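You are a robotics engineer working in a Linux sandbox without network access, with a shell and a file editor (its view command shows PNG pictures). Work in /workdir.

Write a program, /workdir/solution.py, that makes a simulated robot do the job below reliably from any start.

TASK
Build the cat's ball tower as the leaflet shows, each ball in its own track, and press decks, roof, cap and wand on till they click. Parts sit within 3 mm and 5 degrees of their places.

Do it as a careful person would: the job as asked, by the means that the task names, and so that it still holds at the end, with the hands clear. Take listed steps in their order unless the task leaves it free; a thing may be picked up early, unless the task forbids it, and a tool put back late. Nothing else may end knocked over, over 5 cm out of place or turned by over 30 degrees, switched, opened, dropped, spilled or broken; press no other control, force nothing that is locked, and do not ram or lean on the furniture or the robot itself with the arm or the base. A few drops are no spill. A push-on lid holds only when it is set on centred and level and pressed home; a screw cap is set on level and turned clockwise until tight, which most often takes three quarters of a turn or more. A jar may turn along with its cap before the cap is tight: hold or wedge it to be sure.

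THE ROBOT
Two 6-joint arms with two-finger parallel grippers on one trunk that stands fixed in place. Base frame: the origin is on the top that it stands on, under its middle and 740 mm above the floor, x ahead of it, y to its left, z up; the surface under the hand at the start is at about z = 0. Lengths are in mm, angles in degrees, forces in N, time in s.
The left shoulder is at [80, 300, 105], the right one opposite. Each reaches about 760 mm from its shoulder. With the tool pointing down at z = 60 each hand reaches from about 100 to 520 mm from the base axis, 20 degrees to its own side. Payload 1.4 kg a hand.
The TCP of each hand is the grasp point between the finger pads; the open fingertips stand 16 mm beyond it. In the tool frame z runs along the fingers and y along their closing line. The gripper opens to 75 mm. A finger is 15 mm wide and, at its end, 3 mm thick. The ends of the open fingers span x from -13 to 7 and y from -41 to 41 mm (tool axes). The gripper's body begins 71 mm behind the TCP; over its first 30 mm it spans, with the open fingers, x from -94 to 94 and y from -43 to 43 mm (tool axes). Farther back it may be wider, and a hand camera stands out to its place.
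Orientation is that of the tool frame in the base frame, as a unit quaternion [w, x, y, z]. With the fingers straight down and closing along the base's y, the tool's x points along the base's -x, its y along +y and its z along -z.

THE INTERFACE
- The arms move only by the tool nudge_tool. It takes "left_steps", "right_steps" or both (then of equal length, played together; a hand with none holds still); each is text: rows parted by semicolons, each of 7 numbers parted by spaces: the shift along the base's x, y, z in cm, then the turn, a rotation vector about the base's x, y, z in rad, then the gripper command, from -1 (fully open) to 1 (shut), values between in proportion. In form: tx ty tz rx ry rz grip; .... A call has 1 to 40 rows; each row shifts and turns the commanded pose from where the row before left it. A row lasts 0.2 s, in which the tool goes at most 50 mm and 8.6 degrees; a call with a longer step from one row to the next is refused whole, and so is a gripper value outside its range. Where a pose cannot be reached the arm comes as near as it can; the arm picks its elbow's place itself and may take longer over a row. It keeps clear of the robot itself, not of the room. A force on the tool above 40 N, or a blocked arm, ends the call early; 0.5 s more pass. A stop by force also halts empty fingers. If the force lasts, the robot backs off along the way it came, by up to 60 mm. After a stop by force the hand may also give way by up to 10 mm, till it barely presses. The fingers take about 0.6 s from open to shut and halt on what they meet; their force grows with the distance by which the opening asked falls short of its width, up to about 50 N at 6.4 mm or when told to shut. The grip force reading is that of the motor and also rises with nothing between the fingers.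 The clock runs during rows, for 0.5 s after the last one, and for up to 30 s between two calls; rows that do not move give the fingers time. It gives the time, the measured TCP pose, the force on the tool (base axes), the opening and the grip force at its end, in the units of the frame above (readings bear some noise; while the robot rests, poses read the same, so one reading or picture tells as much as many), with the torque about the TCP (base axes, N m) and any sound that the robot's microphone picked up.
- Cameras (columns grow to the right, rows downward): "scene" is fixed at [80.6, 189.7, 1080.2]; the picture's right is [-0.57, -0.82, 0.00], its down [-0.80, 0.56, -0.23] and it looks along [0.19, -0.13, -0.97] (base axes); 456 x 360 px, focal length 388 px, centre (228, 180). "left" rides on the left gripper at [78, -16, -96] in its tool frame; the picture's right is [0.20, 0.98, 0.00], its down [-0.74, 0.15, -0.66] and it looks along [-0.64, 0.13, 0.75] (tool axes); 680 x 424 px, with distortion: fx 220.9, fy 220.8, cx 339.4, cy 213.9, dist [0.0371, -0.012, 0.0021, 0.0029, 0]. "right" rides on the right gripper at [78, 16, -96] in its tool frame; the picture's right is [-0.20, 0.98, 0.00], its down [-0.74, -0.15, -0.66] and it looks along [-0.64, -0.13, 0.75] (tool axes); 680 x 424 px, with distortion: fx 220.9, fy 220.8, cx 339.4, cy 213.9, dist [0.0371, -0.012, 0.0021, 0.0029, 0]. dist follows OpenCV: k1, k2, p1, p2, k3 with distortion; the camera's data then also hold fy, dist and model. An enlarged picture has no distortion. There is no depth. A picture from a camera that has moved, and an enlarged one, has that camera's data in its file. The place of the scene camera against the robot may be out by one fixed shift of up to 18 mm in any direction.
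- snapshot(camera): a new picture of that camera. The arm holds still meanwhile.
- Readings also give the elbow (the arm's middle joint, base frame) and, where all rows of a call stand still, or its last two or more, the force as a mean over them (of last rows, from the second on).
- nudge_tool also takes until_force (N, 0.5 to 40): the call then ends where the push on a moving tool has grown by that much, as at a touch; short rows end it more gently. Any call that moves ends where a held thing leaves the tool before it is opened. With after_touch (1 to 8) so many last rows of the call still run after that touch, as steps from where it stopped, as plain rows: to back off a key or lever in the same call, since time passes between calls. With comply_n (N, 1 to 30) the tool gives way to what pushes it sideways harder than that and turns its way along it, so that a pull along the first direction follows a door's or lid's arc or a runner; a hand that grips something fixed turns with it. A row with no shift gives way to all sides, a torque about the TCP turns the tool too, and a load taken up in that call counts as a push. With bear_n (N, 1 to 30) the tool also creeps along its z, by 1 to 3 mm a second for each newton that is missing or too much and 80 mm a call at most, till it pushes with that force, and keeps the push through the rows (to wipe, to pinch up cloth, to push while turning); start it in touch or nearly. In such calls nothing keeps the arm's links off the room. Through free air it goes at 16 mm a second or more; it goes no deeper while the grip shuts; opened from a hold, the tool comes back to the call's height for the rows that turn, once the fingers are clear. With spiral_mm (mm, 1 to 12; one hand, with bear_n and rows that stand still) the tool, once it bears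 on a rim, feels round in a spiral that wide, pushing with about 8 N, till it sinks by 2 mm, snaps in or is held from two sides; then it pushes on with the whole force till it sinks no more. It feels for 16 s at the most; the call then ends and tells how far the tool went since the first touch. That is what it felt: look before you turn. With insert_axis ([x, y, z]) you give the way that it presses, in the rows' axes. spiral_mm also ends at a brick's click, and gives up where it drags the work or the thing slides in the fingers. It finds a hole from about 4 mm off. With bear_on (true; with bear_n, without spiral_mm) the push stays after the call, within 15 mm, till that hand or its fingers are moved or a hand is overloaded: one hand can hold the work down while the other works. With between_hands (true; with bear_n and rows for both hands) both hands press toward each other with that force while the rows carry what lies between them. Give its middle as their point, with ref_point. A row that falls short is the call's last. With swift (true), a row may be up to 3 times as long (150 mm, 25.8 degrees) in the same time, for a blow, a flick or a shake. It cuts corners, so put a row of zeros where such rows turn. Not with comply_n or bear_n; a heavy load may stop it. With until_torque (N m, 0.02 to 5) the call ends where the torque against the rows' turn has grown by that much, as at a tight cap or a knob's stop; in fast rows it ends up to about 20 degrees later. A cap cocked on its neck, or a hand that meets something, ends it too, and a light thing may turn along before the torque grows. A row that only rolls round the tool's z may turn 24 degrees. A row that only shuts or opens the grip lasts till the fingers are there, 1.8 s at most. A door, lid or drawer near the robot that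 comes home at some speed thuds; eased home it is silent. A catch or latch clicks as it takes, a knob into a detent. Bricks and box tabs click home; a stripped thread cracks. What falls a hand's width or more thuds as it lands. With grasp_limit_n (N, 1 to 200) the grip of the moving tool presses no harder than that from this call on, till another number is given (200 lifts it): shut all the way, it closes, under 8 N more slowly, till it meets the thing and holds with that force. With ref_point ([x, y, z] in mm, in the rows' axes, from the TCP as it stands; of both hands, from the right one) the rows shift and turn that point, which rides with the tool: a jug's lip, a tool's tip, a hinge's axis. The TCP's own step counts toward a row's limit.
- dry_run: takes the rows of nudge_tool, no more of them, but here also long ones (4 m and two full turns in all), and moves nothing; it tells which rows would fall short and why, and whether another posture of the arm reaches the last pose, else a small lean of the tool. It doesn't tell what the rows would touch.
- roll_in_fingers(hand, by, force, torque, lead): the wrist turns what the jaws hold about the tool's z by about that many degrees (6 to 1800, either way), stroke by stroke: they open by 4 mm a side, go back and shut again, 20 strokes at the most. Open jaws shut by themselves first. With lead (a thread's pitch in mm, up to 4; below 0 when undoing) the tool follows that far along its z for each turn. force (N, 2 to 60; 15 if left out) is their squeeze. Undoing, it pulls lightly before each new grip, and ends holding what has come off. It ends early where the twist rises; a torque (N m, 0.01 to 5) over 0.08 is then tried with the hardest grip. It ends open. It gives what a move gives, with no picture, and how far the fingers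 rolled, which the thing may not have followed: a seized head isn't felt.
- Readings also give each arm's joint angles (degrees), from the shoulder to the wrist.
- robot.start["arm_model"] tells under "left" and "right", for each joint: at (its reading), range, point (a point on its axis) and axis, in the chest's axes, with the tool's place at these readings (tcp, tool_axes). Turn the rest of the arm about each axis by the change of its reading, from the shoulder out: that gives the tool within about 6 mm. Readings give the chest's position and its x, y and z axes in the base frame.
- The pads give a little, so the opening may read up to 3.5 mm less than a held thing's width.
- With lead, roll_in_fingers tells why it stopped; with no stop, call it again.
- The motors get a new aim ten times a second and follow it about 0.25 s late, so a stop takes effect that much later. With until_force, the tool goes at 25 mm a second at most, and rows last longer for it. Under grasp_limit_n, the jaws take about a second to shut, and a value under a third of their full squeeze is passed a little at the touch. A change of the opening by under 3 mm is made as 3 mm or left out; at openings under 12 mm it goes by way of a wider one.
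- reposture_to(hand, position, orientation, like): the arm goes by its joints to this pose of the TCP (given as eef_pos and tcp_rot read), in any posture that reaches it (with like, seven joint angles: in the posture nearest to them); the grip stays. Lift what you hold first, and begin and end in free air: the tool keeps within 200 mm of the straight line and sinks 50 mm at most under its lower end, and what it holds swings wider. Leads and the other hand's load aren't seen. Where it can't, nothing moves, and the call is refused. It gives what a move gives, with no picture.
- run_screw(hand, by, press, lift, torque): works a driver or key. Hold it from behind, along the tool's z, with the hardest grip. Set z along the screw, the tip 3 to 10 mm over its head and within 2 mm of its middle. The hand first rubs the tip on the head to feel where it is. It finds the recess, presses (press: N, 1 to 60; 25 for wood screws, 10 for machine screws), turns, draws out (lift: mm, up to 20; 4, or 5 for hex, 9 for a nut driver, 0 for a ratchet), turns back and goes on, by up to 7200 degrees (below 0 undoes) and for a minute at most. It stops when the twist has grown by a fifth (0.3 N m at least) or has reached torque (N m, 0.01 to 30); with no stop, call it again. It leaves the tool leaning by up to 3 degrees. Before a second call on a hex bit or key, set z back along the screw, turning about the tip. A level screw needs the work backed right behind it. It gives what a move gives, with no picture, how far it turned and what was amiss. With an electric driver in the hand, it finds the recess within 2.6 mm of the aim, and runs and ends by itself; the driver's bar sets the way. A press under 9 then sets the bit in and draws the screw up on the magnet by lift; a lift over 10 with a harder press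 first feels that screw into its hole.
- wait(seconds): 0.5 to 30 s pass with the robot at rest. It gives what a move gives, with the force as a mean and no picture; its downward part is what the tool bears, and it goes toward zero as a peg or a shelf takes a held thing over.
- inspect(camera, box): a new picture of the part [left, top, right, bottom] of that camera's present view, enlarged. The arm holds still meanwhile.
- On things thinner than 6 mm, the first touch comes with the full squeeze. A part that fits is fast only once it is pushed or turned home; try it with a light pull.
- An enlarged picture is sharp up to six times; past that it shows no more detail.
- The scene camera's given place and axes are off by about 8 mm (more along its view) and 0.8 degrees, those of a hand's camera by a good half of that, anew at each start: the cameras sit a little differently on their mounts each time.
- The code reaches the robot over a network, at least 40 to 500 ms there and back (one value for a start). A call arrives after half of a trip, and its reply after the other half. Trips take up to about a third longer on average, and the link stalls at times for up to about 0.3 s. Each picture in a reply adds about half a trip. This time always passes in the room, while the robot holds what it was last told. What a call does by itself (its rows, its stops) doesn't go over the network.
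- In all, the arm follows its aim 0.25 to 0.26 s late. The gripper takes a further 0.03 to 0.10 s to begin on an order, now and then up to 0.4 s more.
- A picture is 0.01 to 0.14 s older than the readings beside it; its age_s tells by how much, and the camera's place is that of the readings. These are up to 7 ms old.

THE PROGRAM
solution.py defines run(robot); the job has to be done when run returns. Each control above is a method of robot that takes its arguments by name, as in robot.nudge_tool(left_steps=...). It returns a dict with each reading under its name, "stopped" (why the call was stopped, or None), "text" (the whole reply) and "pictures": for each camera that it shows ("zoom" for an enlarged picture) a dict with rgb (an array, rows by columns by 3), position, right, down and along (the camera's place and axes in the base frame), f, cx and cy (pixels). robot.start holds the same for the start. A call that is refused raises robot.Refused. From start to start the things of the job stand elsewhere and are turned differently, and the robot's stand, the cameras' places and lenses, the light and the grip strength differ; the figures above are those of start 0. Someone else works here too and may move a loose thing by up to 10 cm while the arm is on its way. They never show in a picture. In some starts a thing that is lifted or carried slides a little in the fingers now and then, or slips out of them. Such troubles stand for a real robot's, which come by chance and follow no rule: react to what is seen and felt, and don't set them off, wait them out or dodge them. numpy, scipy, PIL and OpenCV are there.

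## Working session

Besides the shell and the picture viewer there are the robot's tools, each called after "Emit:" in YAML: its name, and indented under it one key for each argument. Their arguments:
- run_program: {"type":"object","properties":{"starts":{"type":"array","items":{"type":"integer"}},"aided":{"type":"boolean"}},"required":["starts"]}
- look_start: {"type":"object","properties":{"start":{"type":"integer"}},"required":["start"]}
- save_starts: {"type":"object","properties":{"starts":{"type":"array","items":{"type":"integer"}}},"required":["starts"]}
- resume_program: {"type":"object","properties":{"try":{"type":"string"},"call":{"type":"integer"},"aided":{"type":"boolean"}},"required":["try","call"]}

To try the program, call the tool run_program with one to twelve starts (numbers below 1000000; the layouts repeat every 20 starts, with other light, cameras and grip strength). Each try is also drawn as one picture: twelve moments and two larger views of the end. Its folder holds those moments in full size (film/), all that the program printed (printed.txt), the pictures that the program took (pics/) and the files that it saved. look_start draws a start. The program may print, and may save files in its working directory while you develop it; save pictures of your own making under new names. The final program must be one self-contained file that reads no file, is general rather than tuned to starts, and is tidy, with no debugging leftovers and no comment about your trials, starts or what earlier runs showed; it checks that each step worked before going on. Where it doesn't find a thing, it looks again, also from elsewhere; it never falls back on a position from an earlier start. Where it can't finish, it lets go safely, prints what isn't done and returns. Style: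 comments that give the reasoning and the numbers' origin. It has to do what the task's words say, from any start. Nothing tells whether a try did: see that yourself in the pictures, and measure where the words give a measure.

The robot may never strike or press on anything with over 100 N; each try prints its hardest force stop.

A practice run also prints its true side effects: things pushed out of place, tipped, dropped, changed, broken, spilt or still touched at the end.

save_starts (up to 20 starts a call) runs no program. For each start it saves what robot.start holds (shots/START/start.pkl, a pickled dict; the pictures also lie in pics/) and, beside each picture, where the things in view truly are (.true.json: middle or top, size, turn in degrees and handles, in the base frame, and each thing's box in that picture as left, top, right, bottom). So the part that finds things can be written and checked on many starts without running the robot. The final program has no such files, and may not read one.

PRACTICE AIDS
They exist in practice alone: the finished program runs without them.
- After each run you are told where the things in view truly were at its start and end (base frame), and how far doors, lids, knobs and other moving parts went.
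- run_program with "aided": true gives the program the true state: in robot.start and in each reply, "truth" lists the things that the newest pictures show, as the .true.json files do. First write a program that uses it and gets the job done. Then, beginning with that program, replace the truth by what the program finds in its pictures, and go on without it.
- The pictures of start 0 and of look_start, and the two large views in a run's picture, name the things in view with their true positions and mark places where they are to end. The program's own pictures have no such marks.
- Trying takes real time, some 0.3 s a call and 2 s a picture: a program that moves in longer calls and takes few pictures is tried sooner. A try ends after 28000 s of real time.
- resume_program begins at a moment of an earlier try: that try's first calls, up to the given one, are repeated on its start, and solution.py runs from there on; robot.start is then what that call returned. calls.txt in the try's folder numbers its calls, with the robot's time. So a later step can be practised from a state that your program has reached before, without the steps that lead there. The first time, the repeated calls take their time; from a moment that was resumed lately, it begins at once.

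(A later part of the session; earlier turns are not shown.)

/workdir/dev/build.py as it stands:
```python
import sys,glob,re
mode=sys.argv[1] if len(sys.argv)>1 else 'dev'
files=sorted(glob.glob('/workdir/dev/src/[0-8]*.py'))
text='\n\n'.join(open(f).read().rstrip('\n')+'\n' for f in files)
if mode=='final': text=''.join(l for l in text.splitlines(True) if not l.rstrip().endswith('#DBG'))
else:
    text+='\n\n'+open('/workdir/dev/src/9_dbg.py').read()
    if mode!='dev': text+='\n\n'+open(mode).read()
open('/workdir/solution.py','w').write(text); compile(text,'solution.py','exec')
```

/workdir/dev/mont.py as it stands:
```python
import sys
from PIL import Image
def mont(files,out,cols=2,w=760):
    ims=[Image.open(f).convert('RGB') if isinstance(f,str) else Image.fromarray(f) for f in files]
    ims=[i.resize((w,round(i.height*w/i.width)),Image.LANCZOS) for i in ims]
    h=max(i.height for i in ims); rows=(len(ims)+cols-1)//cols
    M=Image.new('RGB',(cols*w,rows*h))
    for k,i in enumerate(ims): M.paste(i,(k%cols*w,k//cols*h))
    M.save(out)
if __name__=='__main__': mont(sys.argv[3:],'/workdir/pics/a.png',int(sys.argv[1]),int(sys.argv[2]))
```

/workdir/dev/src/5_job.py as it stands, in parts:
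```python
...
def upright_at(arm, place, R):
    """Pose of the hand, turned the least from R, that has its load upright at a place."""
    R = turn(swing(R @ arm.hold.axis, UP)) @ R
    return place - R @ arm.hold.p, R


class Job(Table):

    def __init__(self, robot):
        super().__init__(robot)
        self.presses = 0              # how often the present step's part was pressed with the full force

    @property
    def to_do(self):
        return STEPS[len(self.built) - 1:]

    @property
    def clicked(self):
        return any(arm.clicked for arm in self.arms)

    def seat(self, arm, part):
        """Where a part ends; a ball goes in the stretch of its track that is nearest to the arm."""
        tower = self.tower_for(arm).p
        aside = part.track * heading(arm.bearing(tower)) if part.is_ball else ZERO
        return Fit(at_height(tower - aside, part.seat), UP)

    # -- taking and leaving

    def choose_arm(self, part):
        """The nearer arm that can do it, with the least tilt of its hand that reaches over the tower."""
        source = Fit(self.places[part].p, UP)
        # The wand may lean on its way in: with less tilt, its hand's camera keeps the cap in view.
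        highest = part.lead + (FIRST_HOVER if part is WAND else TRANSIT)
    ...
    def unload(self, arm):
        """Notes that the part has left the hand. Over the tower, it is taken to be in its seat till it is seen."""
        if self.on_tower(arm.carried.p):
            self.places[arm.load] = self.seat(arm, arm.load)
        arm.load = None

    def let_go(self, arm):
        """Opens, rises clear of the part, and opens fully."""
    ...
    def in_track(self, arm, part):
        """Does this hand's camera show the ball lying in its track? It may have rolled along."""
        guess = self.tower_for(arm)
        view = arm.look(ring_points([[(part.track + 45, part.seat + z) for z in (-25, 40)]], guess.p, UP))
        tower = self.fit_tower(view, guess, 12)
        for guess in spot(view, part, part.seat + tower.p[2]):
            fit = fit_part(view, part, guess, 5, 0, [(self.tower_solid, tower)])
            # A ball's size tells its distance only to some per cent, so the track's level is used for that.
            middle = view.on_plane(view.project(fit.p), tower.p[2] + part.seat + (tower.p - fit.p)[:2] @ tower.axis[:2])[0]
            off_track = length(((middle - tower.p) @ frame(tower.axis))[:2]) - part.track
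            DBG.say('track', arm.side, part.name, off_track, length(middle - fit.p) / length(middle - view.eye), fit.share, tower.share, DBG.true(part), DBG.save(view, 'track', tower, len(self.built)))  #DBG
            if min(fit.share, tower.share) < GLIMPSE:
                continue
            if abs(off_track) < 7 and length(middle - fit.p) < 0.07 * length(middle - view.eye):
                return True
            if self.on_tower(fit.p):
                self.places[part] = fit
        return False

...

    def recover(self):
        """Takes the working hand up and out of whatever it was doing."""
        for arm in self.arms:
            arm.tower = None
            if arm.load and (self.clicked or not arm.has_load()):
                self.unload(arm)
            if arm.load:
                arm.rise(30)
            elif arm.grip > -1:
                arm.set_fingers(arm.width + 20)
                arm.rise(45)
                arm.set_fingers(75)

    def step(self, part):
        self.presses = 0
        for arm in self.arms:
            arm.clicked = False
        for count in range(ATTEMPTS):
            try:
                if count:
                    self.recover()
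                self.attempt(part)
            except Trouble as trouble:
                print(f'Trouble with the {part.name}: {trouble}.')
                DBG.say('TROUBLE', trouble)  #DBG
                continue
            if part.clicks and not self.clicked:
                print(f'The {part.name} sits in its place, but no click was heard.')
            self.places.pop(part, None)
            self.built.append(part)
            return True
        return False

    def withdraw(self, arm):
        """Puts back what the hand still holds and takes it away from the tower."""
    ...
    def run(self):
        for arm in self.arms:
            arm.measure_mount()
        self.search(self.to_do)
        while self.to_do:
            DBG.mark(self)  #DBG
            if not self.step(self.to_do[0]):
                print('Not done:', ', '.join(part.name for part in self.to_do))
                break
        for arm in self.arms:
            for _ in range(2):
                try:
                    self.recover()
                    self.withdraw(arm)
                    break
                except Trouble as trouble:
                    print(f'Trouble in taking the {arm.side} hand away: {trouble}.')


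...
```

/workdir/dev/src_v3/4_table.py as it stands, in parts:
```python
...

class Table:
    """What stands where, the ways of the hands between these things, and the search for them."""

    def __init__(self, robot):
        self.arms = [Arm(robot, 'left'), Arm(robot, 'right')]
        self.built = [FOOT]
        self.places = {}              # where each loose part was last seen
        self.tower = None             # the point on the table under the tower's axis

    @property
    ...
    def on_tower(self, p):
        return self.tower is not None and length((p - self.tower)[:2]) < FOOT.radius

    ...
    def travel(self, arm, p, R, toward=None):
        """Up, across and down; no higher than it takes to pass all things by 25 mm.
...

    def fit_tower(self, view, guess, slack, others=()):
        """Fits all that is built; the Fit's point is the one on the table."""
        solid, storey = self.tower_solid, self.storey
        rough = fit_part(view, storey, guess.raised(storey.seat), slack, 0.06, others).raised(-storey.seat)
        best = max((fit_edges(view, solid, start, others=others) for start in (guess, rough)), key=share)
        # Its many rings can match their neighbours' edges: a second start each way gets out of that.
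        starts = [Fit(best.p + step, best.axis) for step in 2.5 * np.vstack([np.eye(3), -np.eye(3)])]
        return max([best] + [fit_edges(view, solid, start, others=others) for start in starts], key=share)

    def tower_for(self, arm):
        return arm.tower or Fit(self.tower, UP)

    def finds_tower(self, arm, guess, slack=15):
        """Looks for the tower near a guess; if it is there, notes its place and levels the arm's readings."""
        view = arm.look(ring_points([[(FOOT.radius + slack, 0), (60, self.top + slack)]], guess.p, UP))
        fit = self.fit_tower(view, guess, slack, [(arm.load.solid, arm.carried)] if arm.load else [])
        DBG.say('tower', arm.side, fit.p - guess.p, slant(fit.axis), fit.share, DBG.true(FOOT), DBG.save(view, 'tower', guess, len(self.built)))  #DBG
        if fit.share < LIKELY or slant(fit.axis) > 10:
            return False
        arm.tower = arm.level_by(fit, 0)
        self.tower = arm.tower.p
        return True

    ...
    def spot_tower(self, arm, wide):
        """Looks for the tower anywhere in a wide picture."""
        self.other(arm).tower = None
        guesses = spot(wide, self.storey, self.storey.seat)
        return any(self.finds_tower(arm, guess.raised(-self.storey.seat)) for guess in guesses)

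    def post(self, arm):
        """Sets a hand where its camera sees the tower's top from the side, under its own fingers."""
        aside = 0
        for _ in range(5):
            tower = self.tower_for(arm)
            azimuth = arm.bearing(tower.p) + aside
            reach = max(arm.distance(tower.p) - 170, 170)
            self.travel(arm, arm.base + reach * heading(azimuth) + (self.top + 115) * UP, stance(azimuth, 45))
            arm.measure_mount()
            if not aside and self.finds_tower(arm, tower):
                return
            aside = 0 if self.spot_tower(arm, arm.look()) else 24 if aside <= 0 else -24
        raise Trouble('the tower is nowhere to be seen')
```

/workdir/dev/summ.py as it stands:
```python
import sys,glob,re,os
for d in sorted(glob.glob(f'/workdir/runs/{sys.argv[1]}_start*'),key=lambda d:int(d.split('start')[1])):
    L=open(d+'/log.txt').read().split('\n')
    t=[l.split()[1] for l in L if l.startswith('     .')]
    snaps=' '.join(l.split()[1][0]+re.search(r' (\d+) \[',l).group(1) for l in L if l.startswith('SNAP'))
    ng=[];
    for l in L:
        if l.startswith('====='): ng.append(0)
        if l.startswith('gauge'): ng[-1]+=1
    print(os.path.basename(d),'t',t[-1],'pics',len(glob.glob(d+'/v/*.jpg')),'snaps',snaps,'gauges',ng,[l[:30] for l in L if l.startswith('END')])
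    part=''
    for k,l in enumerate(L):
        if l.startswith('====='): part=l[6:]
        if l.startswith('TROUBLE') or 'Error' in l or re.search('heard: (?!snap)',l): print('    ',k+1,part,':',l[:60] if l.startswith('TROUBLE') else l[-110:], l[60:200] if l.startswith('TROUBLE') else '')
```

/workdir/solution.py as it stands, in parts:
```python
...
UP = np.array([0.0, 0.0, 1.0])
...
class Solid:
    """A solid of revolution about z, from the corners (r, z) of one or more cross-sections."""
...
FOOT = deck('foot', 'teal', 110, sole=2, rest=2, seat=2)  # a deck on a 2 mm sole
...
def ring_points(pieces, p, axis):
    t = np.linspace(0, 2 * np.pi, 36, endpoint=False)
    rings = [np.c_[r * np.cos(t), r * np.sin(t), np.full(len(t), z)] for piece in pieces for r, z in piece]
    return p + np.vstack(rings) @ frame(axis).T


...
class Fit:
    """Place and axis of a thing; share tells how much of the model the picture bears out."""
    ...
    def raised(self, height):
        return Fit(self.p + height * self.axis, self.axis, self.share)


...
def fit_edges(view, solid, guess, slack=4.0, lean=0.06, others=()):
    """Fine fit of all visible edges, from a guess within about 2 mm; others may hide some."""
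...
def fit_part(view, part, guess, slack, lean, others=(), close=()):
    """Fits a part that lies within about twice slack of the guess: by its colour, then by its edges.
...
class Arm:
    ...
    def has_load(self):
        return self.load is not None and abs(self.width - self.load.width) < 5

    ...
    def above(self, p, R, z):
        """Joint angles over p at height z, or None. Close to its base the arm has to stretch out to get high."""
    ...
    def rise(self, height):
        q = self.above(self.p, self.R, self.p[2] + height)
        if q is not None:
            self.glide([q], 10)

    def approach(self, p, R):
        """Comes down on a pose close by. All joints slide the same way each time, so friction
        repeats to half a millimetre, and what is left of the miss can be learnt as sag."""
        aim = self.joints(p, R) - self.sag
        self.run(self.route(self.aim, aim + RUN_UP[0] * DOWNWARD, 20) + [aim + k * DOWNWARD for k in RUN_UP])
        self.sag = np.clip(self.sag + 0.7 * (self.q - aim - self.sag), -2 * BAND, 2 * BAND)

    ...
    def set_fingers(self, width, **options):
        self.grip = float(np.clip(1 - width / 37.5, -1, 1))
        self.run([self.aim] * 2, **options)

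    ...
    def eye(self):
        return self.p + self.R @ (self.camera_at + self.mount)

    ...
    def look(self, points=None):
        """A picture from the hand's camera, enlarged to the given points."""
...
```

```bash
cd /workdir; python3 - <<'E'
def sub(f,a,b,n=1):
    s=open(f).read(); assert s.count(a)==n,(f,a,s.count(a)); open(f,'w').write(s.replace(a,b))
f='dev/src/4_table.py'
sub(f,'''class Table:
''','''class Stack:
    """Parts in their seats, as one thing. Its place is the point on the table under its axis."""

    def __init__(self, parts):
        self.solid = Solid([section + [0, part.seat] for part in parts for section in part.solid.sections])
        self.top = max(part.seat + part.top for part in parts)
        self.storey = [part for part in parts if part.is_wide][-1]     # what it is known by from above

    def spot(self, view):
        return [guess.raised(-self.storey.seat) for guess in spot(view, self.storey, self.storey.seat)]

    def fit(self, view, guess, slack, others=()):
        seat = self.storey.seat
        rough = fit_part(view, self.storey, guess.raised(seat), slack, 0.06, others).raised(-seat)
        best = max((fit_edges(view, self.solid, start, others=others) for start in (guess, rough)), key=share)
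        # Its many rings can match their neighbours' edges: a second start each way gets out of that.
        starts = [Fit(best.p + step, best.axis) for step in 2.5 * np.vstack([np.eye(3), -np.eye(3)])]
        return max([best] + [fit_edges(view, self.solid, start, others=others) for start in starts], key=share)


class Table:
''')
sub(f,'''    @property
    def top(self):
        return max(part.seat + part.top for part in self.built)

    @property
    def tower_solid(self):
        return Solid([section + [0, part.seat] for part in self.built for section in part.solid.sections])

    @property
    def storey(self):
        """The uppermost wide part, by which the tower is known from above."""
        return [part for part in self.built if part.is_wide][-1]
''','''    @property
    def stack(self):
        return Stack(self.built)

    @property
    def stacks(self):
        """What the tower may look like: a wide part that lies on it, though not yet home, hides the rest."""
        on_top = [part for part, fit in self.places.items() if part.is_wide and self.on_tower(fit.p)]
        return [self.stack] + [Stack(self.built + [part]) for part in on_top]
''')
s=open(f).read(); a=s.index('    def fit_tower('); b=s.index('    def tower_for('); open(f,'w').write(s[:a]+s[b:])
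sub(f,'''        view = arm.look(ring_points([[(FOOT.radius + slack, 0), (60, self.top + slack)]], guess.p, UP))
        fit = self.fit_tower(view, guess, slack, [(arm.load.solid, arm.carried)] if arm.load else [])
''','''        view = arm.look(ring_points([[(FOOT.radius + slack, 0), (60, self.stacks[-1].top + slack)]], guess.p, UP))
        others = [(arm.load.solid, arm.carried)] if arm.load else []
        fit = max((stack.fit(view, guess, slack, others) for stack in self.stacks), key=share)
''')
sub(f,'''        guesses = spot(wide, self.storey, self.storey.seat)
        return any(self.finds_tower(arm, guess.raised(-self.storey.seat)) for guess in guesses)
''','''        guesses = [guess for stack in self.stacks for guess in stack.spot(wide)]
        return any(self.finds_tower(arm, guess) for guess in guesses)
''')
sub(f,'(self.top + 115)','(self.stack.top + 115)')
f='dev/src/5_job.py'
sub(f,'self.fit_tower(view,','self.stack.fit(view,',2)
sub(f,'self.tower_solid','self.stack.solid',3)
sub(f,'''    def recover(self):
        """Takes the working hand up and out of whatever it was doing."""
        for arm in self.arms:
            arm.tower = None
            if arm.load and (self.clicked or not arm.has_load()):
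                self.unload(arm)
            if arm.load:
                arm.rise(30)
            elif arm.grip > -1:
                arm.set_fingers(arm.width + 20)
                arm.rise(45)
                arm.set_fingers(75)
''','''    def recover(self, arm):
        """Takes a hand up and out of whatever it was doing, and its load out of the tower's view."""
        arm.tower = None
        if arm.load and (self.clicked or not arm.has_load()):
            self.unload(arm)
        if arm.load:
            arm.rise(30)
            self.travel(arm, *over_source(arm, 45))
        elif arm.grip > -1:
            arm.set_fingers(arm.width + 20)
            arm.rise(45)
            arm.set_fingers(75)
''')
sub(f,'''                if count:
                    self.recover()
''','''                for arm in self.arms if count else []:
                    self.recover(arm)
''')
sub(f,'''        if arm.load:
            place, R, arm.lean, arm.shift = arm.source
            self.travel(arm, *upright_at(arm, place + 45 * UP, R))
            for height in (15, 0):
                arm.approach(*upright_at(arm, place + height * UP, R))
            self.let_go(arm)
''','''        self.recover(arm)
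        if arm.load:
            for height in (15, 0):
                arm.approach(*over_source(arm, height))
            self.let_go(arm)
''')
sub(f,'''                    self.recover()
                    self.withdraw(arm)
''','''                    self.withdraw(arm)
''')
sub(f,'''class Job(Table):
''','''def over_source(arm, height):
    """Pose of the hand over the place where it took its load; its readings count as they did there."""
    place, R, arm.lean, arm.shift = arm.source
    return upright_at(arm, place + height * UP, R)


class Job(Table):
''')
E
python3 dev/build.py dev/exp7.py; grep -n "fit_tower\|tower_solid\|self\.top\|self\.storey" solution.py
```

```text
146:        self.radius, self.top = np.vstack(hull).max(0)
891:        self.top = max(part.seat + part.top for part in parts)
892:        self.storey = [part for part in parts if part.is_wide][-1]     # what it is known by from above
895:        return [guess.raised(-self.storey.seat) for guess in spot(view, self.storey, self.storey.seat)]
898:        seat = self.storey.seat
899:        rough = fit_part(view, self.storey, guess.raised(seat), slack, 0.06, others).raised(-seat)
```

Emit:
run_program:
  starts: [8,3,7,0]
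  aided: true

```text
start 8: the program ran to its end; ended at 1043 s after 502 calls; force stops 0; side effects: none; picture: runs/022_start8/film.png
truly, at the start (base frame, mm): ball tower foot middle [379.0, 62.0, 30.0], turned -86.0 degrees; track ball middle [282.0, 390.0, 22.0], turned -90.0 degrees; track ball middle [282.0, 320.0, 22.0], turned -90.0 degrees; track ball middle [282.0, 250.0, 22.0], turned -90.0 degrees; catnip pot middle [272.0, -137.0, 28.0], turned -99.0 degrees; wide deck middle [435.0, 320.0, 33.0], turned -90.0 degrees; narrow deck middle [447.0, -230.0, 33.0], turned -99.0 degrees; tower roof middle [293.0, -270.0, 24.0], turned -99.0 degrees; vented cap middle [343.0, -148.0, 16.0], turned -99.0 degrees; teaser wand middle [484.0, -346.0, 59.0], turned -99.0 degrees; parts tray middle [390.0, 320.0, 7.0], turned -90.0 degrees; parts tray middle [379.0, -240.0, 9.0], turned -99.0 degrees; leaflet middle [667.0, 355.0, 133.0], turned -89.0 degrees; orange t-shirt middle [673.0, -41.0, 32.0], its own corners (two of the hem, then the upper outer ends) [[594.0, -45.0, 1.0], [666.0, -37.0, 1.0], [722.0, -139.0, 1.0], [618.0, 36.0, 1.0]], the middle of its top edge [757.0, -64.0, 5.0], 21% lying open
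truly, at the end (base frame, mm): ball tower foot middle [379.0, 62.0, 30.0], turned -86.0 degrees; track ball middle [308.0, 115.0, 24.0], turned -149.0 degrees; track ball middle [320.0, 106.0, 70.0], turned -132.0 degrees; track ball middle [332.0, 97.0, 116.0], turned -115.0 degrees; catnip pot middle [380.0, 62.0, 181.0], turned -88.0 degrees; wide deck middle [379.0, 62.0, 77.0], turned -130.0 degrees; narrow deck middle [379.0, 62.0, 123.0], turned -59.0 degrees; tower roof middle [379.0, 62.0, 160.0], turned -58.0 degrees; vented cap middle [380.0, 62.0, 210.0], turned -112.0 degrees; teaser wand middle [380.0, 62.0, 264.0], turned -49.0 degrees; parts tray middle [390.0, 320.0, 7.0], turned -90.0 degrees; parts tray middle [379.0, -240.0, 9.0], turned -99.0 degrees; leaflet middle [667.0, 355.0, 133.0], turned -89.0 degrees
Trouble with the wide deck: the wide deck is not home.
Trouble with the narrow deck: the right arm stopped short (stopped in row 8 (right hand): the held thing left the tool; the commanded pose is now the measured one).
Trouble with the narrow deck: the narrow deck is not home.
Trouble with the roof: the roof is not home.
Trouble with the cap: the cap is not home.
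Trouble with the wand: the right arm does not reach that far.
Trouble with the wand: the wand caught on the rim.
Trouble with the wand: the wand is not home.

start 3: the program ran to its end; ended at 722 s after 441 calls; force stops 0; side effects: none; picture: runs/022_start3/film.png
truly, at the start (base frame, mm): ball tower foot middle [325.0, -99.0, 30.0], turned -85.0 degrees; track ball middle [232.0, 240.0, 22.0], turned -90.0 degrees; track ball middle [232.0, 170.0, 22.0], turned -90.0 degrees; track ball middle [232.0, 100.0, 22.0], turned -90.0 degrees; catnip pot middle [235.0, -282.0, 28.0], turned -99.0 degrees; wide deck middle [385.0, 170.0, 33.0], turned -90.0 degrees; narrow deck middle [412.0, -374.0, 33.0], turned -99.0 degrees; tower roof middle [258.0, -414.0, 24.0], turned -99.0 degrees; vented cap middle [306.0, -292.0, 16.0], turned -99.0 degrees; teaser wand middle [449.0, -489.0, 59.0], turned -99.0 degrees; parts tray middle [343.0, -384.0, 9.0], turned -99.0 degrees; parts tray middle [340.0, 170.0, 7.0], turned -90.0 degrees; leaflet middle [617.0, 162.0, 133.0], turned -88.0 degrees; orange t-shirt middle [623.0, -191.0, 32.0], its own corners (two of the hem, then the upper outer ends) [[544.0, -195.0, 1.0], [616.0, -187.0, 1.0], [672.0, -289.0, 1.0], [568.0, -114.0, 1.0]], the middle of its top edge [707.0, -214.0, 5.0], 21% lying open
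truly, at the end (base frame, mm): ball tower foot middle [325.0, -99.0, 30.0], turned -85.0 degrees; track ball middle [276.0, -24.0, 24.0], turned -87.0 degrees; track ball middle [284.0, -37.0, 70.0], turned -110.0 degrees; track ball middle [292.0, -49.0, 116.0], turned -97.0 degrees; catnip pot middle [325.0, -99.0, 181.0], turned -27.0 degrees; wide deck middle [325.0, -99.0, 77.0], turned -125.0 degrees; narrow deck middle [325.0, -99.0, 123.0], turned -52.0 degrees; tower roof middle [325.0, -99.0, 160.0], turned -35.0 degrees; vented cap middle [325.0, -99.0, 210.0], turned -130.0 degrees; teaser wand middle [325.0, -99.0, 264.0], turned -36.0 degrees; parts tray middle [343.0, -384.0, 9.0], turned -99.0 degrees; parts tray middle [340.0, 170.0, 7.0], turned -90.0 degrees; leaflet middle [617.0, 162.0, 133.0], turned -88.0 degrees; orange t-shirt middle [623.0, -191.0, 32.0], its own corners (two of the hem, then the upper outer ends) [[544.0, -195.0, 1.0], [616.0, -187.0, 1.0], [672.0, -289.0, 1.0], [568.0, -114.0, 1.0]], the middle of its top edge [707.0, -214.0, 5.0], 21% lying open
Trouble with the wide deck: the wide deck is not home.
Trouble with the narrow deck: the narrow deck is not home.
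Trouble with the roof: the roof is not home.
Trouble with the cap: the cap is not home.
Trouble with the wand: the wand is not home.

start 7: the program ran to its end; ended at 258 s after 160 calls; force stops 0; side effects: none; picture: runs/022_start7/film.png
truly, at the start (base frame, mm): ball tower foot middle [320.0, -38.0, 30.0], turned -94.0 degrees; track ball middle [232.0, 290.0, 22.0], turned -90.0 degrees; track ball middle [232.0, 220.0, 22.0], turned -90.0 degrees; track ball middle [232.0, 150.0, 22.0], turned -90.0 degrees; catnip pot middle [231.0, -236.0, 28.0], turned -88.0 degrees; wide deck middle [385.0, 220.0, 33.0], turned -90.0 degrees; narrow deck middle [421.0, -296.0, 33.0], turned -88.0 degrees; tower roof middle [277.0, -363.0, 24.0], turned -88.0 degrees; vented cap middle [303.0, -234.0, 16.0], turned -88.0 degrees; teaser wand middle [478.0, -403.0, 59.0], turned -88.0 degrees; parts tray middle [356.0, -318.0, 9.0], turned -88.0 degrees; parts tray middle [340.0, 220.0, 7.0], turned -90.0 degrees; leaflet middle [623.0, 262.0, 133.0], turned -89.0 degrees; orange t-shirt middle [623.0, -141.0, 32.0], its own corners (two of the hem, then the upper outer ends) [[544.0, -145.0, 1.0], [616.0, -137.0, 1.0], [672.0, -239.0, 1.0], [568.0, -64.0, 1.0]], the middle of its top edge [707.0, -164.0, 5.0], 21% lying open
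truly, at the end (base frame, mm): ball tower foot middle [320.0, -38.0, 30.0], turned -94.0 degrees; track ball middle [267.0, 31.0, 24.0], turned -102.0 degrees; track ball middle [232.0, 220.0, 22.0], turned -90.0 degrees; track ball middle [232.0, 150.0, 22.0], turned -90.0 degrees; catnip pot middle [231.0, -236.0, 28.0], turned -88.0 degrees; wide deck middle [294.0, -55.0, 79.0], turned -124.0 degrees; narrow deck middle [421.0, -296.0, 33.0], turned -88.0 degrees; tower roof middle [277.0, -363.0, 24.0], turned -88.0 degrees; vented cap middle [303.0, -234.0, 16.0], turned -88.0 degrees; teaser wand middle [478.0, -403.0, 59.0], turned -88.0 degrees; parts tray middle [356.0, -318.0, 9.0], turned -88.0 degrees; parts tray middle [340.0, 220.0, 7.0], turned -90.0 degrees; leaflet middle [623.0, 262.0, 133.0], turned -89.0 degrees; orange t-shirt middle [623.0, -141.0, 32.0], its own corners (two of the hem, then the upper outer ends) [[544.0, -145.0, 1.0], [616.0, -137.0, 1.0], [672.0, -239.0, 1.0], [568.0, -64.0, 1.0]], the middle of its top edge [707.0, -164.0, 5.0], 21% lying open
Trouble with the red ball: the red ball slipped out.
Trouble with the wide deck: the wide deck slipped out.
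Trouble with the wide deck: the tower is nowhere to be seen.
Trouble with the wide deck: the tower is nowhere to be seen.
Trouble with the wide deck: the tower is nowhere to be seen.
Trouble with the wide deck: the tower is nowhere to be seen.
Trouble with the wide deck: the tower is nowhere to be seen.
Not done: wide deck, blue ball, narrow deck, yellow ball, roof, catnip pot, cap, wand

start 0: the program ran to its end; ended at 778 s after 357 calls; force stops 0; side effects: none; picture: runs/022_start0/film.png
truly, at the start (base frame, mm): ball tower foot middle [365.0, -41.0, 30.0], turned -103.0 degrees; track ball middle [279.0, 303.0, 22.0], turned -90.0 degrees; track ball middle [279.0, 233.0, 22.0], turned -90.0 degrees; track ball middle [279.0, 163.0, 22.0], turned -90.0 degrees; catnip pot middle [257.0, -262.0, 28.0], turned -89.0 degrees; wide deck middle [432.0, 232.0, 33.0], turned -90.0 degrees; narrow deck middle [446.0, -323.0, 33.0], turned -89.0 degrees; tower roof middle [302.0, -389.0, 24.0], turned -89.0 degrees; vented cap middle [329.0, -260.0, 16.0], turned -89.0 degrees; parts tray middle [387.0, 232.0, 7.0], turned -90.0 degrees; parts tray middle [381.0, -344.0, 9.0], turned -89.0 degrees; leaflet middle [657.0, 228.0, 133.0], turned -90.0 degrees; orange t-shirt middle [673.0, -141.0, 32.0], its own corners (two of the hem, then the upper outer ends) [[594.0, -145.0, 1.0], [666.0, -137.0, 1.0], [722.0, -239.0, 1.0], [618.0, -64.0, 1.0]], the middle of its top edge [757.0, -164.0, 5.0], 21% lying open
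truly, at the end (base frame, mm): ball tower foot middle [364.0, -40.0, 30.0], turned -103.0 degrees; track ball middle [304.0, 25.0, 24.0], turned -138.0 degrees; track ball middle [319.0, 11.0, 70.0], turned -121.0 degrees; track ball middle [325.0, 4.0, 116.0], turned -105.0 degrees; catnip pot middle [364.0, -40.0, 181.0], turned -20.0 degrees; wide deck middle [364.0, -40.0, 77.0], turned -127.0 degrees; narrow deck middle [364.0, -40.0, 123.0], turned -46.0 degrees; tower roof middle [364.0, -40.0, 160.0], turned -26.0 degrees; vented cap middle [364.0, -40.0, 210.0], turned -128.0 degrees; teaser wand middle [364.0, -40.0, 264.0], turned -34.0 degrees; parts tray middle [381.0, -344.0, 9.0], turned -89.0 degrees; parts tray middle [387.0, 232.0, 7.0], turned -90.0 degrees; leaflet middle [657.0, 228.0, 133.0], turned -90.0 degrees
Trouble with the red ball: the tower is not where it was.
Trouble with the wide deck: the wide deck cannot be made out over the tower.
Trouble with the catnip pot: the tower is not where it was.
Trouble with the wand: the wand cannot be made out over the tower.
```

```bash
cd /workdir; python3 dev/summ.py 022 | cut -c1-150; grep -B7 -A3 "left the tool" runs/022_start8/log.txt | sed 's/TRUE \[[0-9., -]*\] 0.0 tilt 0//' | cut -c1-170 | head -14;  grep -B5 -A1 "left the tool" runs/021_start6/log.txt | cut -c1-170| head -8; awk '/===== wand/{f=1} f' runs/022_start8/log.txt | sed 's/TRUE \[[0-9., -]*\] 0.0 tilt 0//' | cut -c1-170 | sed -n '12,75p'
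```

```text
022_start0 t 777.8 pics 150 snaps w24 n24 r24 c20 w20 gauges [0, 0, 0, 3, 0, 4, 0, 4, 0, 3, 5, 0, 5] ['END real 893.93 cpu 53.7']
     40 red ball left 15 : TROUBLE the tower is not where it was 
     77 wide deck left 15 : TROUBLE the wide deck cannot be made out over the tower 
     265 catnip pot right 31 : TROUBLE the tower is not where it was 
     363 wand right 44 : TROUBLE the wand cannot be made out over the tower 
022_start3 t 721.5 pics 186 snaps w24 n24 r28 c28 w28 gauges [0, 3, 0, 0, 3, 0, 0, 3, 0, 4, 3, 0, 7, 0] ['END real 855.44 cpu 75.18']
     81 wide deck left 19 : TROUBLE the wide deck is not home 
     171 narrow deck right 15 : TROUBLE the narrow deck is not home 
     261 roof right 25 : TROUBLE the roof is not home 
     366 cap right 31 : TROUBLE the cap is not home 
     469 wand right 44 : TROUBLE the wand is not home 
022_start7 t 258.2 pics 67 snaps  gauges [0, 0] ['END real 281.6 cpu 31.31']
     42 red ball left 15 : TROUBLE the red ball slipped out 
     70 wide deck left 15 : TROUBLE the wide deck slipped out 
     87 wide deck left 15 : TROUBLE the tower is nowhere to be seen 
     101 wide deck left 15 : TROUBLE the tower is nowhere to be seen 
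     115 wide deck left 15 : TROUBLE the tower is nowhere to be seen 
     129 wide deck left 15 : TROUBLE the tower is nowhere to be seen 
     143 wide deck left 15 : TROUBLE the tower is nowhere to be seen 
022_start8 t 1042.9 pics 217 snaps w24 n24 r24 c16 w20 gauges [0, 3, 0, 0, 0, 4, 0, 0, 3, 0, 4, 4, 0, 4, 8, 4, 0] ['END real 1177.49 cpu 85.39']
     84 wide deck left 15 : TROUBLE the wide deck is not home 
     156 narrow deck right 25 : TROUBLE the right arm stopped short (stopped in row 8 (right  hand): the held thing left the tool; the commanded pose 
     199 narrow deck right 27 : TROUBLE the narrow deck is not home 
     289 roof right 33 : TROUBLE the roof is not home 
     394 cap right 39 : TROUBLE the cap is not home 
     458 wand right 52 : TROUBLE the right arm does not reach that far 
     510 wand right 52 : TROUBLE the wand caught on the rim 
     556 wand right 52 : TROUBLE the wand is not home 
grasp narrow deck tilt 25 azimuth 0.0 room 35.04 0
     . 257.5 r 10 [ 439.9 -232.1  104.6] e [-2.1 -1.3 -2.7] [ 0.3  0.7 -0.1] F [-1.1  0.   0.7] w 74.9 
see right narrow deck [ 445.3 -228.6    4.3] [-0.   1.7  0.3] 0.34 0.86 TRUE [447.0, -230.0] 4.0 tilt 0 [v63]
     . 261.3 r 11 [ 441.2 -230.2   80.4] e [-1.3 -0.7  0.1] [0.2 0.1 0. ] F [-0.3  0.1 -0.2] w 74.9 
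see right narrow deck [ 445.7 -228.7    3.9] [-0.1  0.2 -0.1] 0.09 0.82 TRUE [447.0, -230.0] 4.0 tilt 0 [v64]
     . 265.1 r 11 [ 440.8 -229.5   42.9] e [-2.4 -0.6  0.8] [ 0.3 -0.1 -0.3] F [-2.7 -1.3  0.5] w 74.9 
     . 267.5 r 2 [ 441.2 -230.3   42.8] e [-2.  -1.4  0.7] [ 0.4 -0.1 -0.4] F [-2.  -0.4  0.2] w 50.7 
     . 269.9 r 10 [ 441.9 -229.8   80.3] e [-1.2 -0.1 -7. ] [ 0.1  0.5 -0.3] F [ 0.6  0.  -2.3] w 0.0 stopped in row 8 (right hand): the held thing left the tool; the com
TROUBLE the right arm stopped short (stopped in row 8 (right hand): the held thing left the tool; the commanded pose is now the measured one)
     . 271.4 r 2 [ 441.4 -230.5   79.7] e [-0.5 -0.7 -0.6] [-0.   0.2  0. ] F [ 0.4 -0.2  0. ] w 19.9 
     . 274.3 r 10 [ 442.6 -229.9  120.7] e [-0.7  0.  -3.5] [ 0.2  0.4 -0.1] F [-0.2 -1.2 -1.4] w 19.9 
     . 275.9 r 2 [ 442.7 -229.9  120.7] e [-0.6  0.  -3.5] [ 0.1  0.4 -0.1] F [-0.4 -0.1 -0.1] w 74.9 
see right narrow deck [ 457.1 -292.2    3.5] [-0.5  1.  -0.5] 0.2 0.89 TRUE [458.0, -293.0] 4.0 tilt 0 [v52]
     . 192.8 r 11 [ 454.5 -292.4   42.3] e [-0.7 -0.6  0.5] [ 0.1 -0.2 -0.3] F [-2.7  0.1 -1.3] w 74.9 
     . 194.6 r 2 [ 454.5 -292.3   42.3] e [-0.7 -0.5  0.5] [ 0.3 -0.2 -0.3] F [-2.  -0.6  0. ] w 50.9 
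     . 197.3 r 10 [ 452.3 -292.7   77.6] e [-2.9 -0.9 -9.2] [ 0.1  1.3 -0.3] F [ 1.6 -0.1 -1.4] w 51.2 
load narrow deck [-0.4  0.2  0.2] [ 0. -0. -0.] pad [-0.6  0.3  8. ] 0.87 TRUE [455.0, -293.0] 36.0 tilt 2 [v53]
     . 201.0 r 30 [ 455.7 -292.2  179.3] e [  86.  -248.2    0.5] [ -0.1   0.5 -39. ] F [-1.5  0.   0. ] w 0.0 stopped in row 10 (right hand): the held thing left the too
TROUBLE the right arm stopped short (stopped in row 10 (right hand): the held thing left the tool; the commanded pose is now the measured one)
     . 202.3 r 2 [ 455.7 -292.4  179.3] e [ 0.  -0.2  0. ] [ 0.   0.  -0.1] F [-0.2  0.8  0.8] w 19.8 
     . 783.0 r 11 [ 477.8 -346.1   99.5] e [-1.1 -1.  -1.5] [0.2 0.4 0. ] F [ 0.  -0.7  1.2] w 49.9 
     . 784.5 r 2 [ 477.8 -346.1   99.5] e [-1.1 -1.  -1.5] [0.2 0.4 0. ] F [ 0.  -0.9  1. ] w 26.1 
     . 787.4 r 10 [ 478.3 -345.9  140.3] e [-0.8 -0.7 -5.7] [ 0.2  0.5 -0. ] F [-0.2 -0.8 -1.2] w 26.1 
load wand [-0.7  1.4  0.6] [-0.2 -0.6  0.3] pad [-1.5  0.8  2.4] 0.93 TRUE [484.0, -347.0] 46.0 tilt 2 [v160]
     . 797.2 r 40 [425.8  -9.9 351.3] e [-2.2 -0.8  3.6] [ 1.  -0.1  0. ] F [-4.8 -2.9 -4.9] w 26.1 
     . 800.3 r 11 [378.9  56.6 354.2] e [ 0.1 -0.1  2.3] [0.2 0.  0.2] F [-0.8 -1.7 -1.8] w 26.1 
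load wand [ 0.2 -0.  -0.3] [ 0.   0.2 -0. ] pad [-1.5  0.8  2.4] 0.94 TRUE [382.0, 65.0] 256.0 tilt 2 [v161]
   sight left wand [ 6.7  3.7 46.3] [ 2.1 -1.7] 0.83 0.93 surprise [ 3.8 -0.8 -4. ] TRUE [382.0, 65.0] 256.0 tilt 2  [v162]
gauge wand gap 34.77 miss 19.02 slant 2.74
     . 805.2 r 12 [372.8  52.8 327.2] e [ 1.1 -1.7 -8. ] [-1.   1.2 -0.3] F [-0.1 -1.  -0.2] w 26.1 
   sight right wand [-9.5 -7.2 19.6] [ 3.3 -1.3] 0.97 0.78 surprise [-0.2 -0.1 -0.1] TRUE [374.0, 59.0] 228.0 tilt 2  [v163]
   sight left wand [-1.5  1.8 18.8] [ 1.3 -2.7] 0.61 0.95 surprise [ 8.3  9.1 -0.9] TRUE [374.0, 59.0] 228.0 tilt 2  [v164]
   fused [-1.8  1.6 18.9]
gauge wand gap 7.38 miss 3.22 slant 2.85
     . 810.8 r 14 [374.4  54.4 327.3] e [ 0.4 -1.7 -3.5] [-0.5  0.8 -0.2] F [-1.9 -1.9 -2.2] w 26.1 
   sight right wand [-8.  -6.9 25.2] [2.1 3.4] 0.98 0.65 surprise [0.  0.1 0. ] TRUE [376.0, 59.0] 228.0 tilt 4  [v165]
   sight left wand [-14.6   0.5  19.3] [ 4.3 12.8] 0.7 0.93 surprise [-6.6  7.4 -5.8] TRUE [376.0, 59.0] 228.0 tilt 4  [v166]
   fused [-6.5 -5.1 15. ]
gauge wand gap 3.52 miss 7.24 slant 5.41
     . 816.1 r 13 [370.6  57.1 334.1] e [ 0.4 -2.2  1.3] [-0.1  0.2 -0.2] F [-2.7 -3.9 -5.3] w 26.1 
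   sight right wand [-0.7 -7.9 27.1] [ 4.1 -2.4] 0.94 0.61 surprise [ 0.4  0.3 -0. ] TRUE [375.0, 63.0] 236.0 tilt 5  [v167]
   sight left wand [-0.   8.3 29.9] [ -1.3 -11.3] 0.65 0.93 surprise [ 0.5 16.2  2.9] TRUE [375.0, 63.0] 236.0 tilt 5  [v168]
   fused [ 8.2  2.3 25.1]
gauge wand gap 13.65 miss 12.01 slant 5.73
TROUBLE the right arm does not reach that far
     . 820.6 r 8 [373.2  60.1 350.5] e [  3.    1.  -14.4] [-1.6  1.7 -0.1] F [1.5 3.9 2.7] w 26.1 
     . 829.6 r 40 [ 475.1 -344.   237.8] e [ -1.9   1.3 -11.9] [0.  3.2 0.5] F [3.9 0.3 2.8] w 26.1 
     . 832.7 r 11 [ 476.3 -344.4  143.3] e [-1.4  0.9 -0.6] [-0.3  0.5  0.5] F [0.4 0.9 0.7] w 26.1 
===== wand right 52
     . 834.8 l 6 [244.  165.5 339.8] e [-3.7 -0.   2.4] [-0.6  0.  -0.7] F [ 0.6  0.7 -0.3] w 74.9 
tower left [0.5 0.3 0.2] 0.02 0.96  [v169]
     . 845.0 r 40 [426.8  -3.1 349.9] e [-6.2 -4.8 -1.7] [-0.9  0.7  0.5] F [-1.7 -2.6 -2.5] w 26.1 
     . 848.1 r 11 [380.7  63.3 353.7] e [-0.  -2.   2.9] [ 0.3 -0.1  0.1] F [2.4 0.9 2.1] w 26.1 
load wand [ 0.1 -0.1 -0.2] [ 0.1 -0.  -0.1] pad [-1.4  0.8  2.3] 0.93 TRUE [385.0, 73.0] 255.0 tilt 6 [v170]
   sight left wand [12.4 13.8 46.4] [ 3.  -6.1] 0.81 0.93 surprise [ 4.9  6.5 -2.1] TRUE [385.0, 73.0] 255.0 tilt 6  [v171]
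gauge wand gap 34.94 miss 30.04 slant 6.8
     . 853.0 r 12 [372.9  51.2 334.1] e [-1.4 -2.6  0.2] [-0.1  0.4  0.1] F [-3.1 -4.6 -5. ] w 26.1 
   sight right wand [-5.4  1.3 26.7] [2.4 1.4] 0.96 0.96 surprise [0. 0. 0.] TRUE [374.0, 59.0] 238.0 tilt 3  [v172]
   sight left wand [-4.2 -3.6 28.2] [-0.4 -0.2] 0.81 0.94 surprise [ 1.2 -4.9  1.5] TRUE [374.0, 59.0] 238.0 tilt 3  [v173]
   fused [-7.5 -1.2 29.9]
gauge wand gap 18.43 miss 4.71 slant 2.74
     . 857.9 r 11 [375.6  54.9 321.7] e [-0.8 -1.3  1. ] [ 0.2  0.2 -0.2] F [-4.2 -3.5 -6.1] w 26.1 
   sight right wand [-0.5  1.2 15.8] [ 1.  -0.1] 0.96 0.91 surprise [-0.3 -0.4 -0. ] TRUE [378.0, 62.0] 226.0 tilt 0  [v174]
   sight left wand [ 1.3 -1.6 15.5] [-0.6 -1.7] 0.82 0.93 surprise [ 2.1 -2.7 -0.1] TRUE [378.0, 62.0] 226.0 tilt 0  [v175]
   fused [-1.4  0.2 16.9]
gauge wand gap 5.43 miss 1.39 slant 0.7
     . 863.0 r 12 [375.9  53.3 319.9] e [-0.6 -3.  -0.8] [-0.3  0.5 -0.1] F [1.1 0.5 2.9] w 26.1 
   sight right wand [-0.8 -2.6 10.6] [-0.5  0.6] 0.97 0.89 surprise [-1.  -0.7  0.1] TRUE [378.0, 59.0] 221.0 tilt 1  [v176]
   sight left wand [ 1.8 -5.7  9.2] [1.5 3.2] 0.83 0.94 surprise [ 2.7 -3.  -1.3] TRUE [378.0, 59.0] 221.0 tilt 1  [v177]
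   fused [-1.5 -3.5 11.1]
gauge wand gap -0.43 miss 3.78 slant 0.59
     . 868.2 r 12 [376.1  55.1 326.4] e [-0.2 -2.7  0.8] [-0.   0.2 -0.1] F [-2.9 -2.7 -4.9] w 26.1 
   sight right wand [-0.2 -0.2 19. ] [ 0.  -0.7] 0.97 0.94 surprise [ 0.8  0.6 -0.1] TRUE [378.0, 62.0] 228.0 tilt 1  [v178]
   sight left wand [ 1.7 -2.2 18.5] [-2.4 -3.2] 0.83 0.93 surprise [ 1.9 -2.  -0.2] TRUE [379.0, 62.0] 228.0 tilt 1  [v179]
   fused [-0.6 -0.7 19.8]
gauge wand gap 8.29 miss 1.42 slant 0.56
     . 873.4 r 12 [375.6  55.2 321.8] e [-1.1 -1.6 -0.8] [-0.1  0.5 -0.1] F [-2.7 -4.4 -5.9] w 26.1 
   sight right wand [-0.7  1.1 15.8] [ 0.6 -0.1] 0.98 0.93 surprise [-0.1 -0.2  0. ] TRUE [378.0, 62.0] 226.0 tilt 0  [v180]
   sight left wand [ 1.7 -2.1 15.3] [-1.1 -1.9] 0.82 0.93 surprise [ 2.4 -3.2 -0.3] TRUE [378.0, 62.0] 226.0 tilt 0  [v181]
   fused [-1.5  0.1 17.1]
gauge wand gap 5.6 miss 1.34 slant 0.34
     . 878.6 r 12 [375.7  54.  320.5] e [-1.1 -2.4 -1.2] [-0.3  0.5  0.1] F [0.3 0.6 0.8] w 26.1 
   sight right wand [-0.2 -0.5 11. ] [-0.6  0.2] 0.96 0.82 surprise [-0.6 -0.6  0. ] TRUE [378.0, 61.0] 222.0 tilt 1  [v182]
   sight left wand [-0.3 -2.9 11.9] [-0.9 -0.6] 0.83 0.94 surprise [ 0.  -2.4  1. ] TRUE [378.0, 61.0] 222.0 tilt 1  [v183]
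```

```bash
cd /workdir; cd runs/022_start8/v; python3 /workdir/dev/mont.py 2 620 163.jpg 164.jpg 165.jpg 166.jpg 174.jpg 175.jpg; cd /workdir; for d in runs/01[789]_start* runs/02*_start*; do awk -v d=$d '/^=====/{p=$2" "$3} /^INJECT drop/{inj=1} /^TROUBLE/{ if ($0 ~ /slipped|left the tool|missed|not where/) { if(!inj) print d, p, substr($0,9,60); inj=0 } }' $d/log.txt; done | grep -v "tower is not"
```

```text
runs/017_start0 roof right the roof is not where it was
runs/017_start14 roof right the right arm stopped short (stopped in row 10 (right hand):
runs/017_start8 catnip pot the catnip pot is not where it was
runs/018_start11 catnip pot the catnip pot is not where it was
runs/018_start12 narrow deck the right arm stopped short (stopped in row 10 (right hand):
runs/018_start15 catnip pot the catnip pot is not where it was
runs/018_start18 cap right the fingers missed the cap
runs/018_start8 catnip pot the fingers missed the catnip pot
runs/019_start9 catnip pot the catnip pot is not where it was
runs/020_start23 catnip pot the catnip pot is not where it was
runs/021_start6 narrow deck the right arm stopped short (stopped in row 10 (right hand):
runs/022_start8 narrow deck the right arm stopped short (stopped in row 8 (right hand): 
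```

View /workdir/pics/a.png

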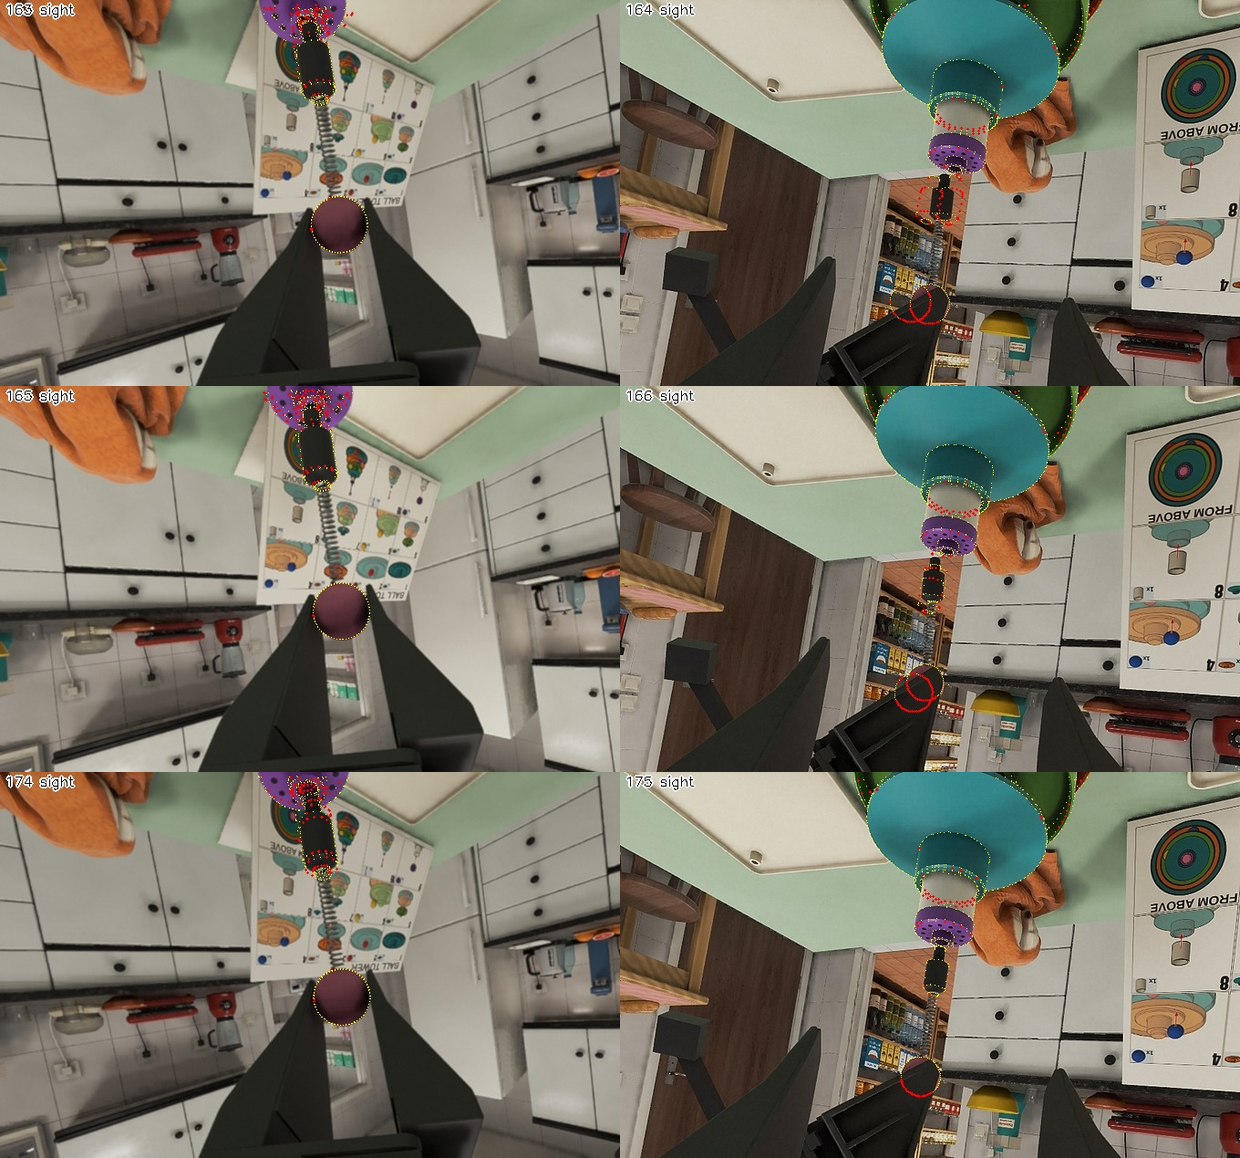

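```bash
cd /workdir; cat dev/lib.py; cat dev/resight.py; nproc
```

```text
import glob,pickle,sys,os
for f in sorted(glob.glob('/workdir/dev/src/*.py')): exec(compile(open(f).read(),f,'exec'))
DBG.say=staticmethod(lambda *a: print(*[round(float(x),2) if isinstance(x,(float,np.floating)) else x for x in a]))
def loadv(path):
    tag,pic,gains,eye,axes,data=pickle.load(open(path,'rb'))
    pic['rgb']=cv2.imdecode(pic['png'],1); v=View(pic,gains); v.eye,v.axes=eye,axes; v.tag,v.data=tag,data
    return v
def start(n): return pickle.load(open(f'/workdir/shots/{n}/start.pkl','rb'))
def chain(side,n=0):
    s=start(n); return Chain(s['arm_model'][side],np.array(s['chest position']))
def show(v,name):
    im=np.ascontiguousarray(v.picture['rgb'][...,::-1]).copy()
    for px,good in getattr(v,'marks',[])[-4:]:
        for q,g in zip(px,good): cv2.circle(im,tuple(int(x) for x in np.round(q)),1,(0,255,255) if g else (0,0,255),-1)
    cv2.imwrite(name,im)
exec(open('/workdir/dev/lib.py').read())
import re,collections
from multiprocessing import Pool
np.set_printoptions(precision=2)
ALL=[FOOT]+STEPS
def work(a):
    f,key,true,b=a
    v=loadv(f); g,tw,n=Fit(*v.data[0]),Fit(*v.data[1]),v.data[2]; part=ALL[n]
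    t=Table.__new__(Table); t.built=ALL[:n]; ts=t.tower_solid
    tw=t.fit_tower(v,tw,6,[(part.solid,g)])
    fit=fit_part(v,part,g,6,.06,[(ts,tw)],[g]); tw=fit_edges(v,ts,tw,others=[(part.solid,fit)])
    ax=frame(tw.axis); e=(fit.p-tw.p)@ax-part.seat*UP-(true-part.seat*UP)
    return key,[e[:2]@b,e[:2]@[-b[1],b[0]],e[2],fit.share,tw.share]
if __name__=='__main__':
  A=[]
  for r in sys.argv[1:]:
   for f in sorted(glob.glob(f'runs/{r}_start*/log.txt')):
    for l in open(f):
        m=re.match(r'===== (.*) (left|right) (\d+)',l)
        if m: carrier=m[2]
        m=re.match(r'\s+sight (left|right) (.*?) \[(.*?)\] \[(.*?)\] (\S+) (\S+) surprise \[.*?\] TRUE \[(.*?)\] (\S+) tilt (\d+) TRUE \[(.*?)\].*\[v(\d+)\]',l)
        if not m: continue
        side,name=m[1],m[2]; p=np.array(m[3].split(),float); t=np.array(m[7].split(','),float); z=float(m[8]); T=np.array(m[10].split(','),float)
        if int(m[9])>1 or p[2]>45 or float(m[6])<.45: continue
        b=T-np.array([60,300 if side=='left' else -300]); b/=np.linalg.norm(b)
        A.append((f.replace('log.txt',f'v/{int(m[11]):03d}.pkl'),(name,'own' if side==carrier else 'watch','seated' if p[2]<4 else 'hover'),np.r_[t-T,z],b))
  D=collections.defaultdict(list)
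  with Pool(2) as P:
    for k,e in P.map(work,A): D[k].append(e)
  for k in sorted(D): print(k,len(D[k]),np.mean(D[k],0),np.std(D[k],0)[:3])
2
```

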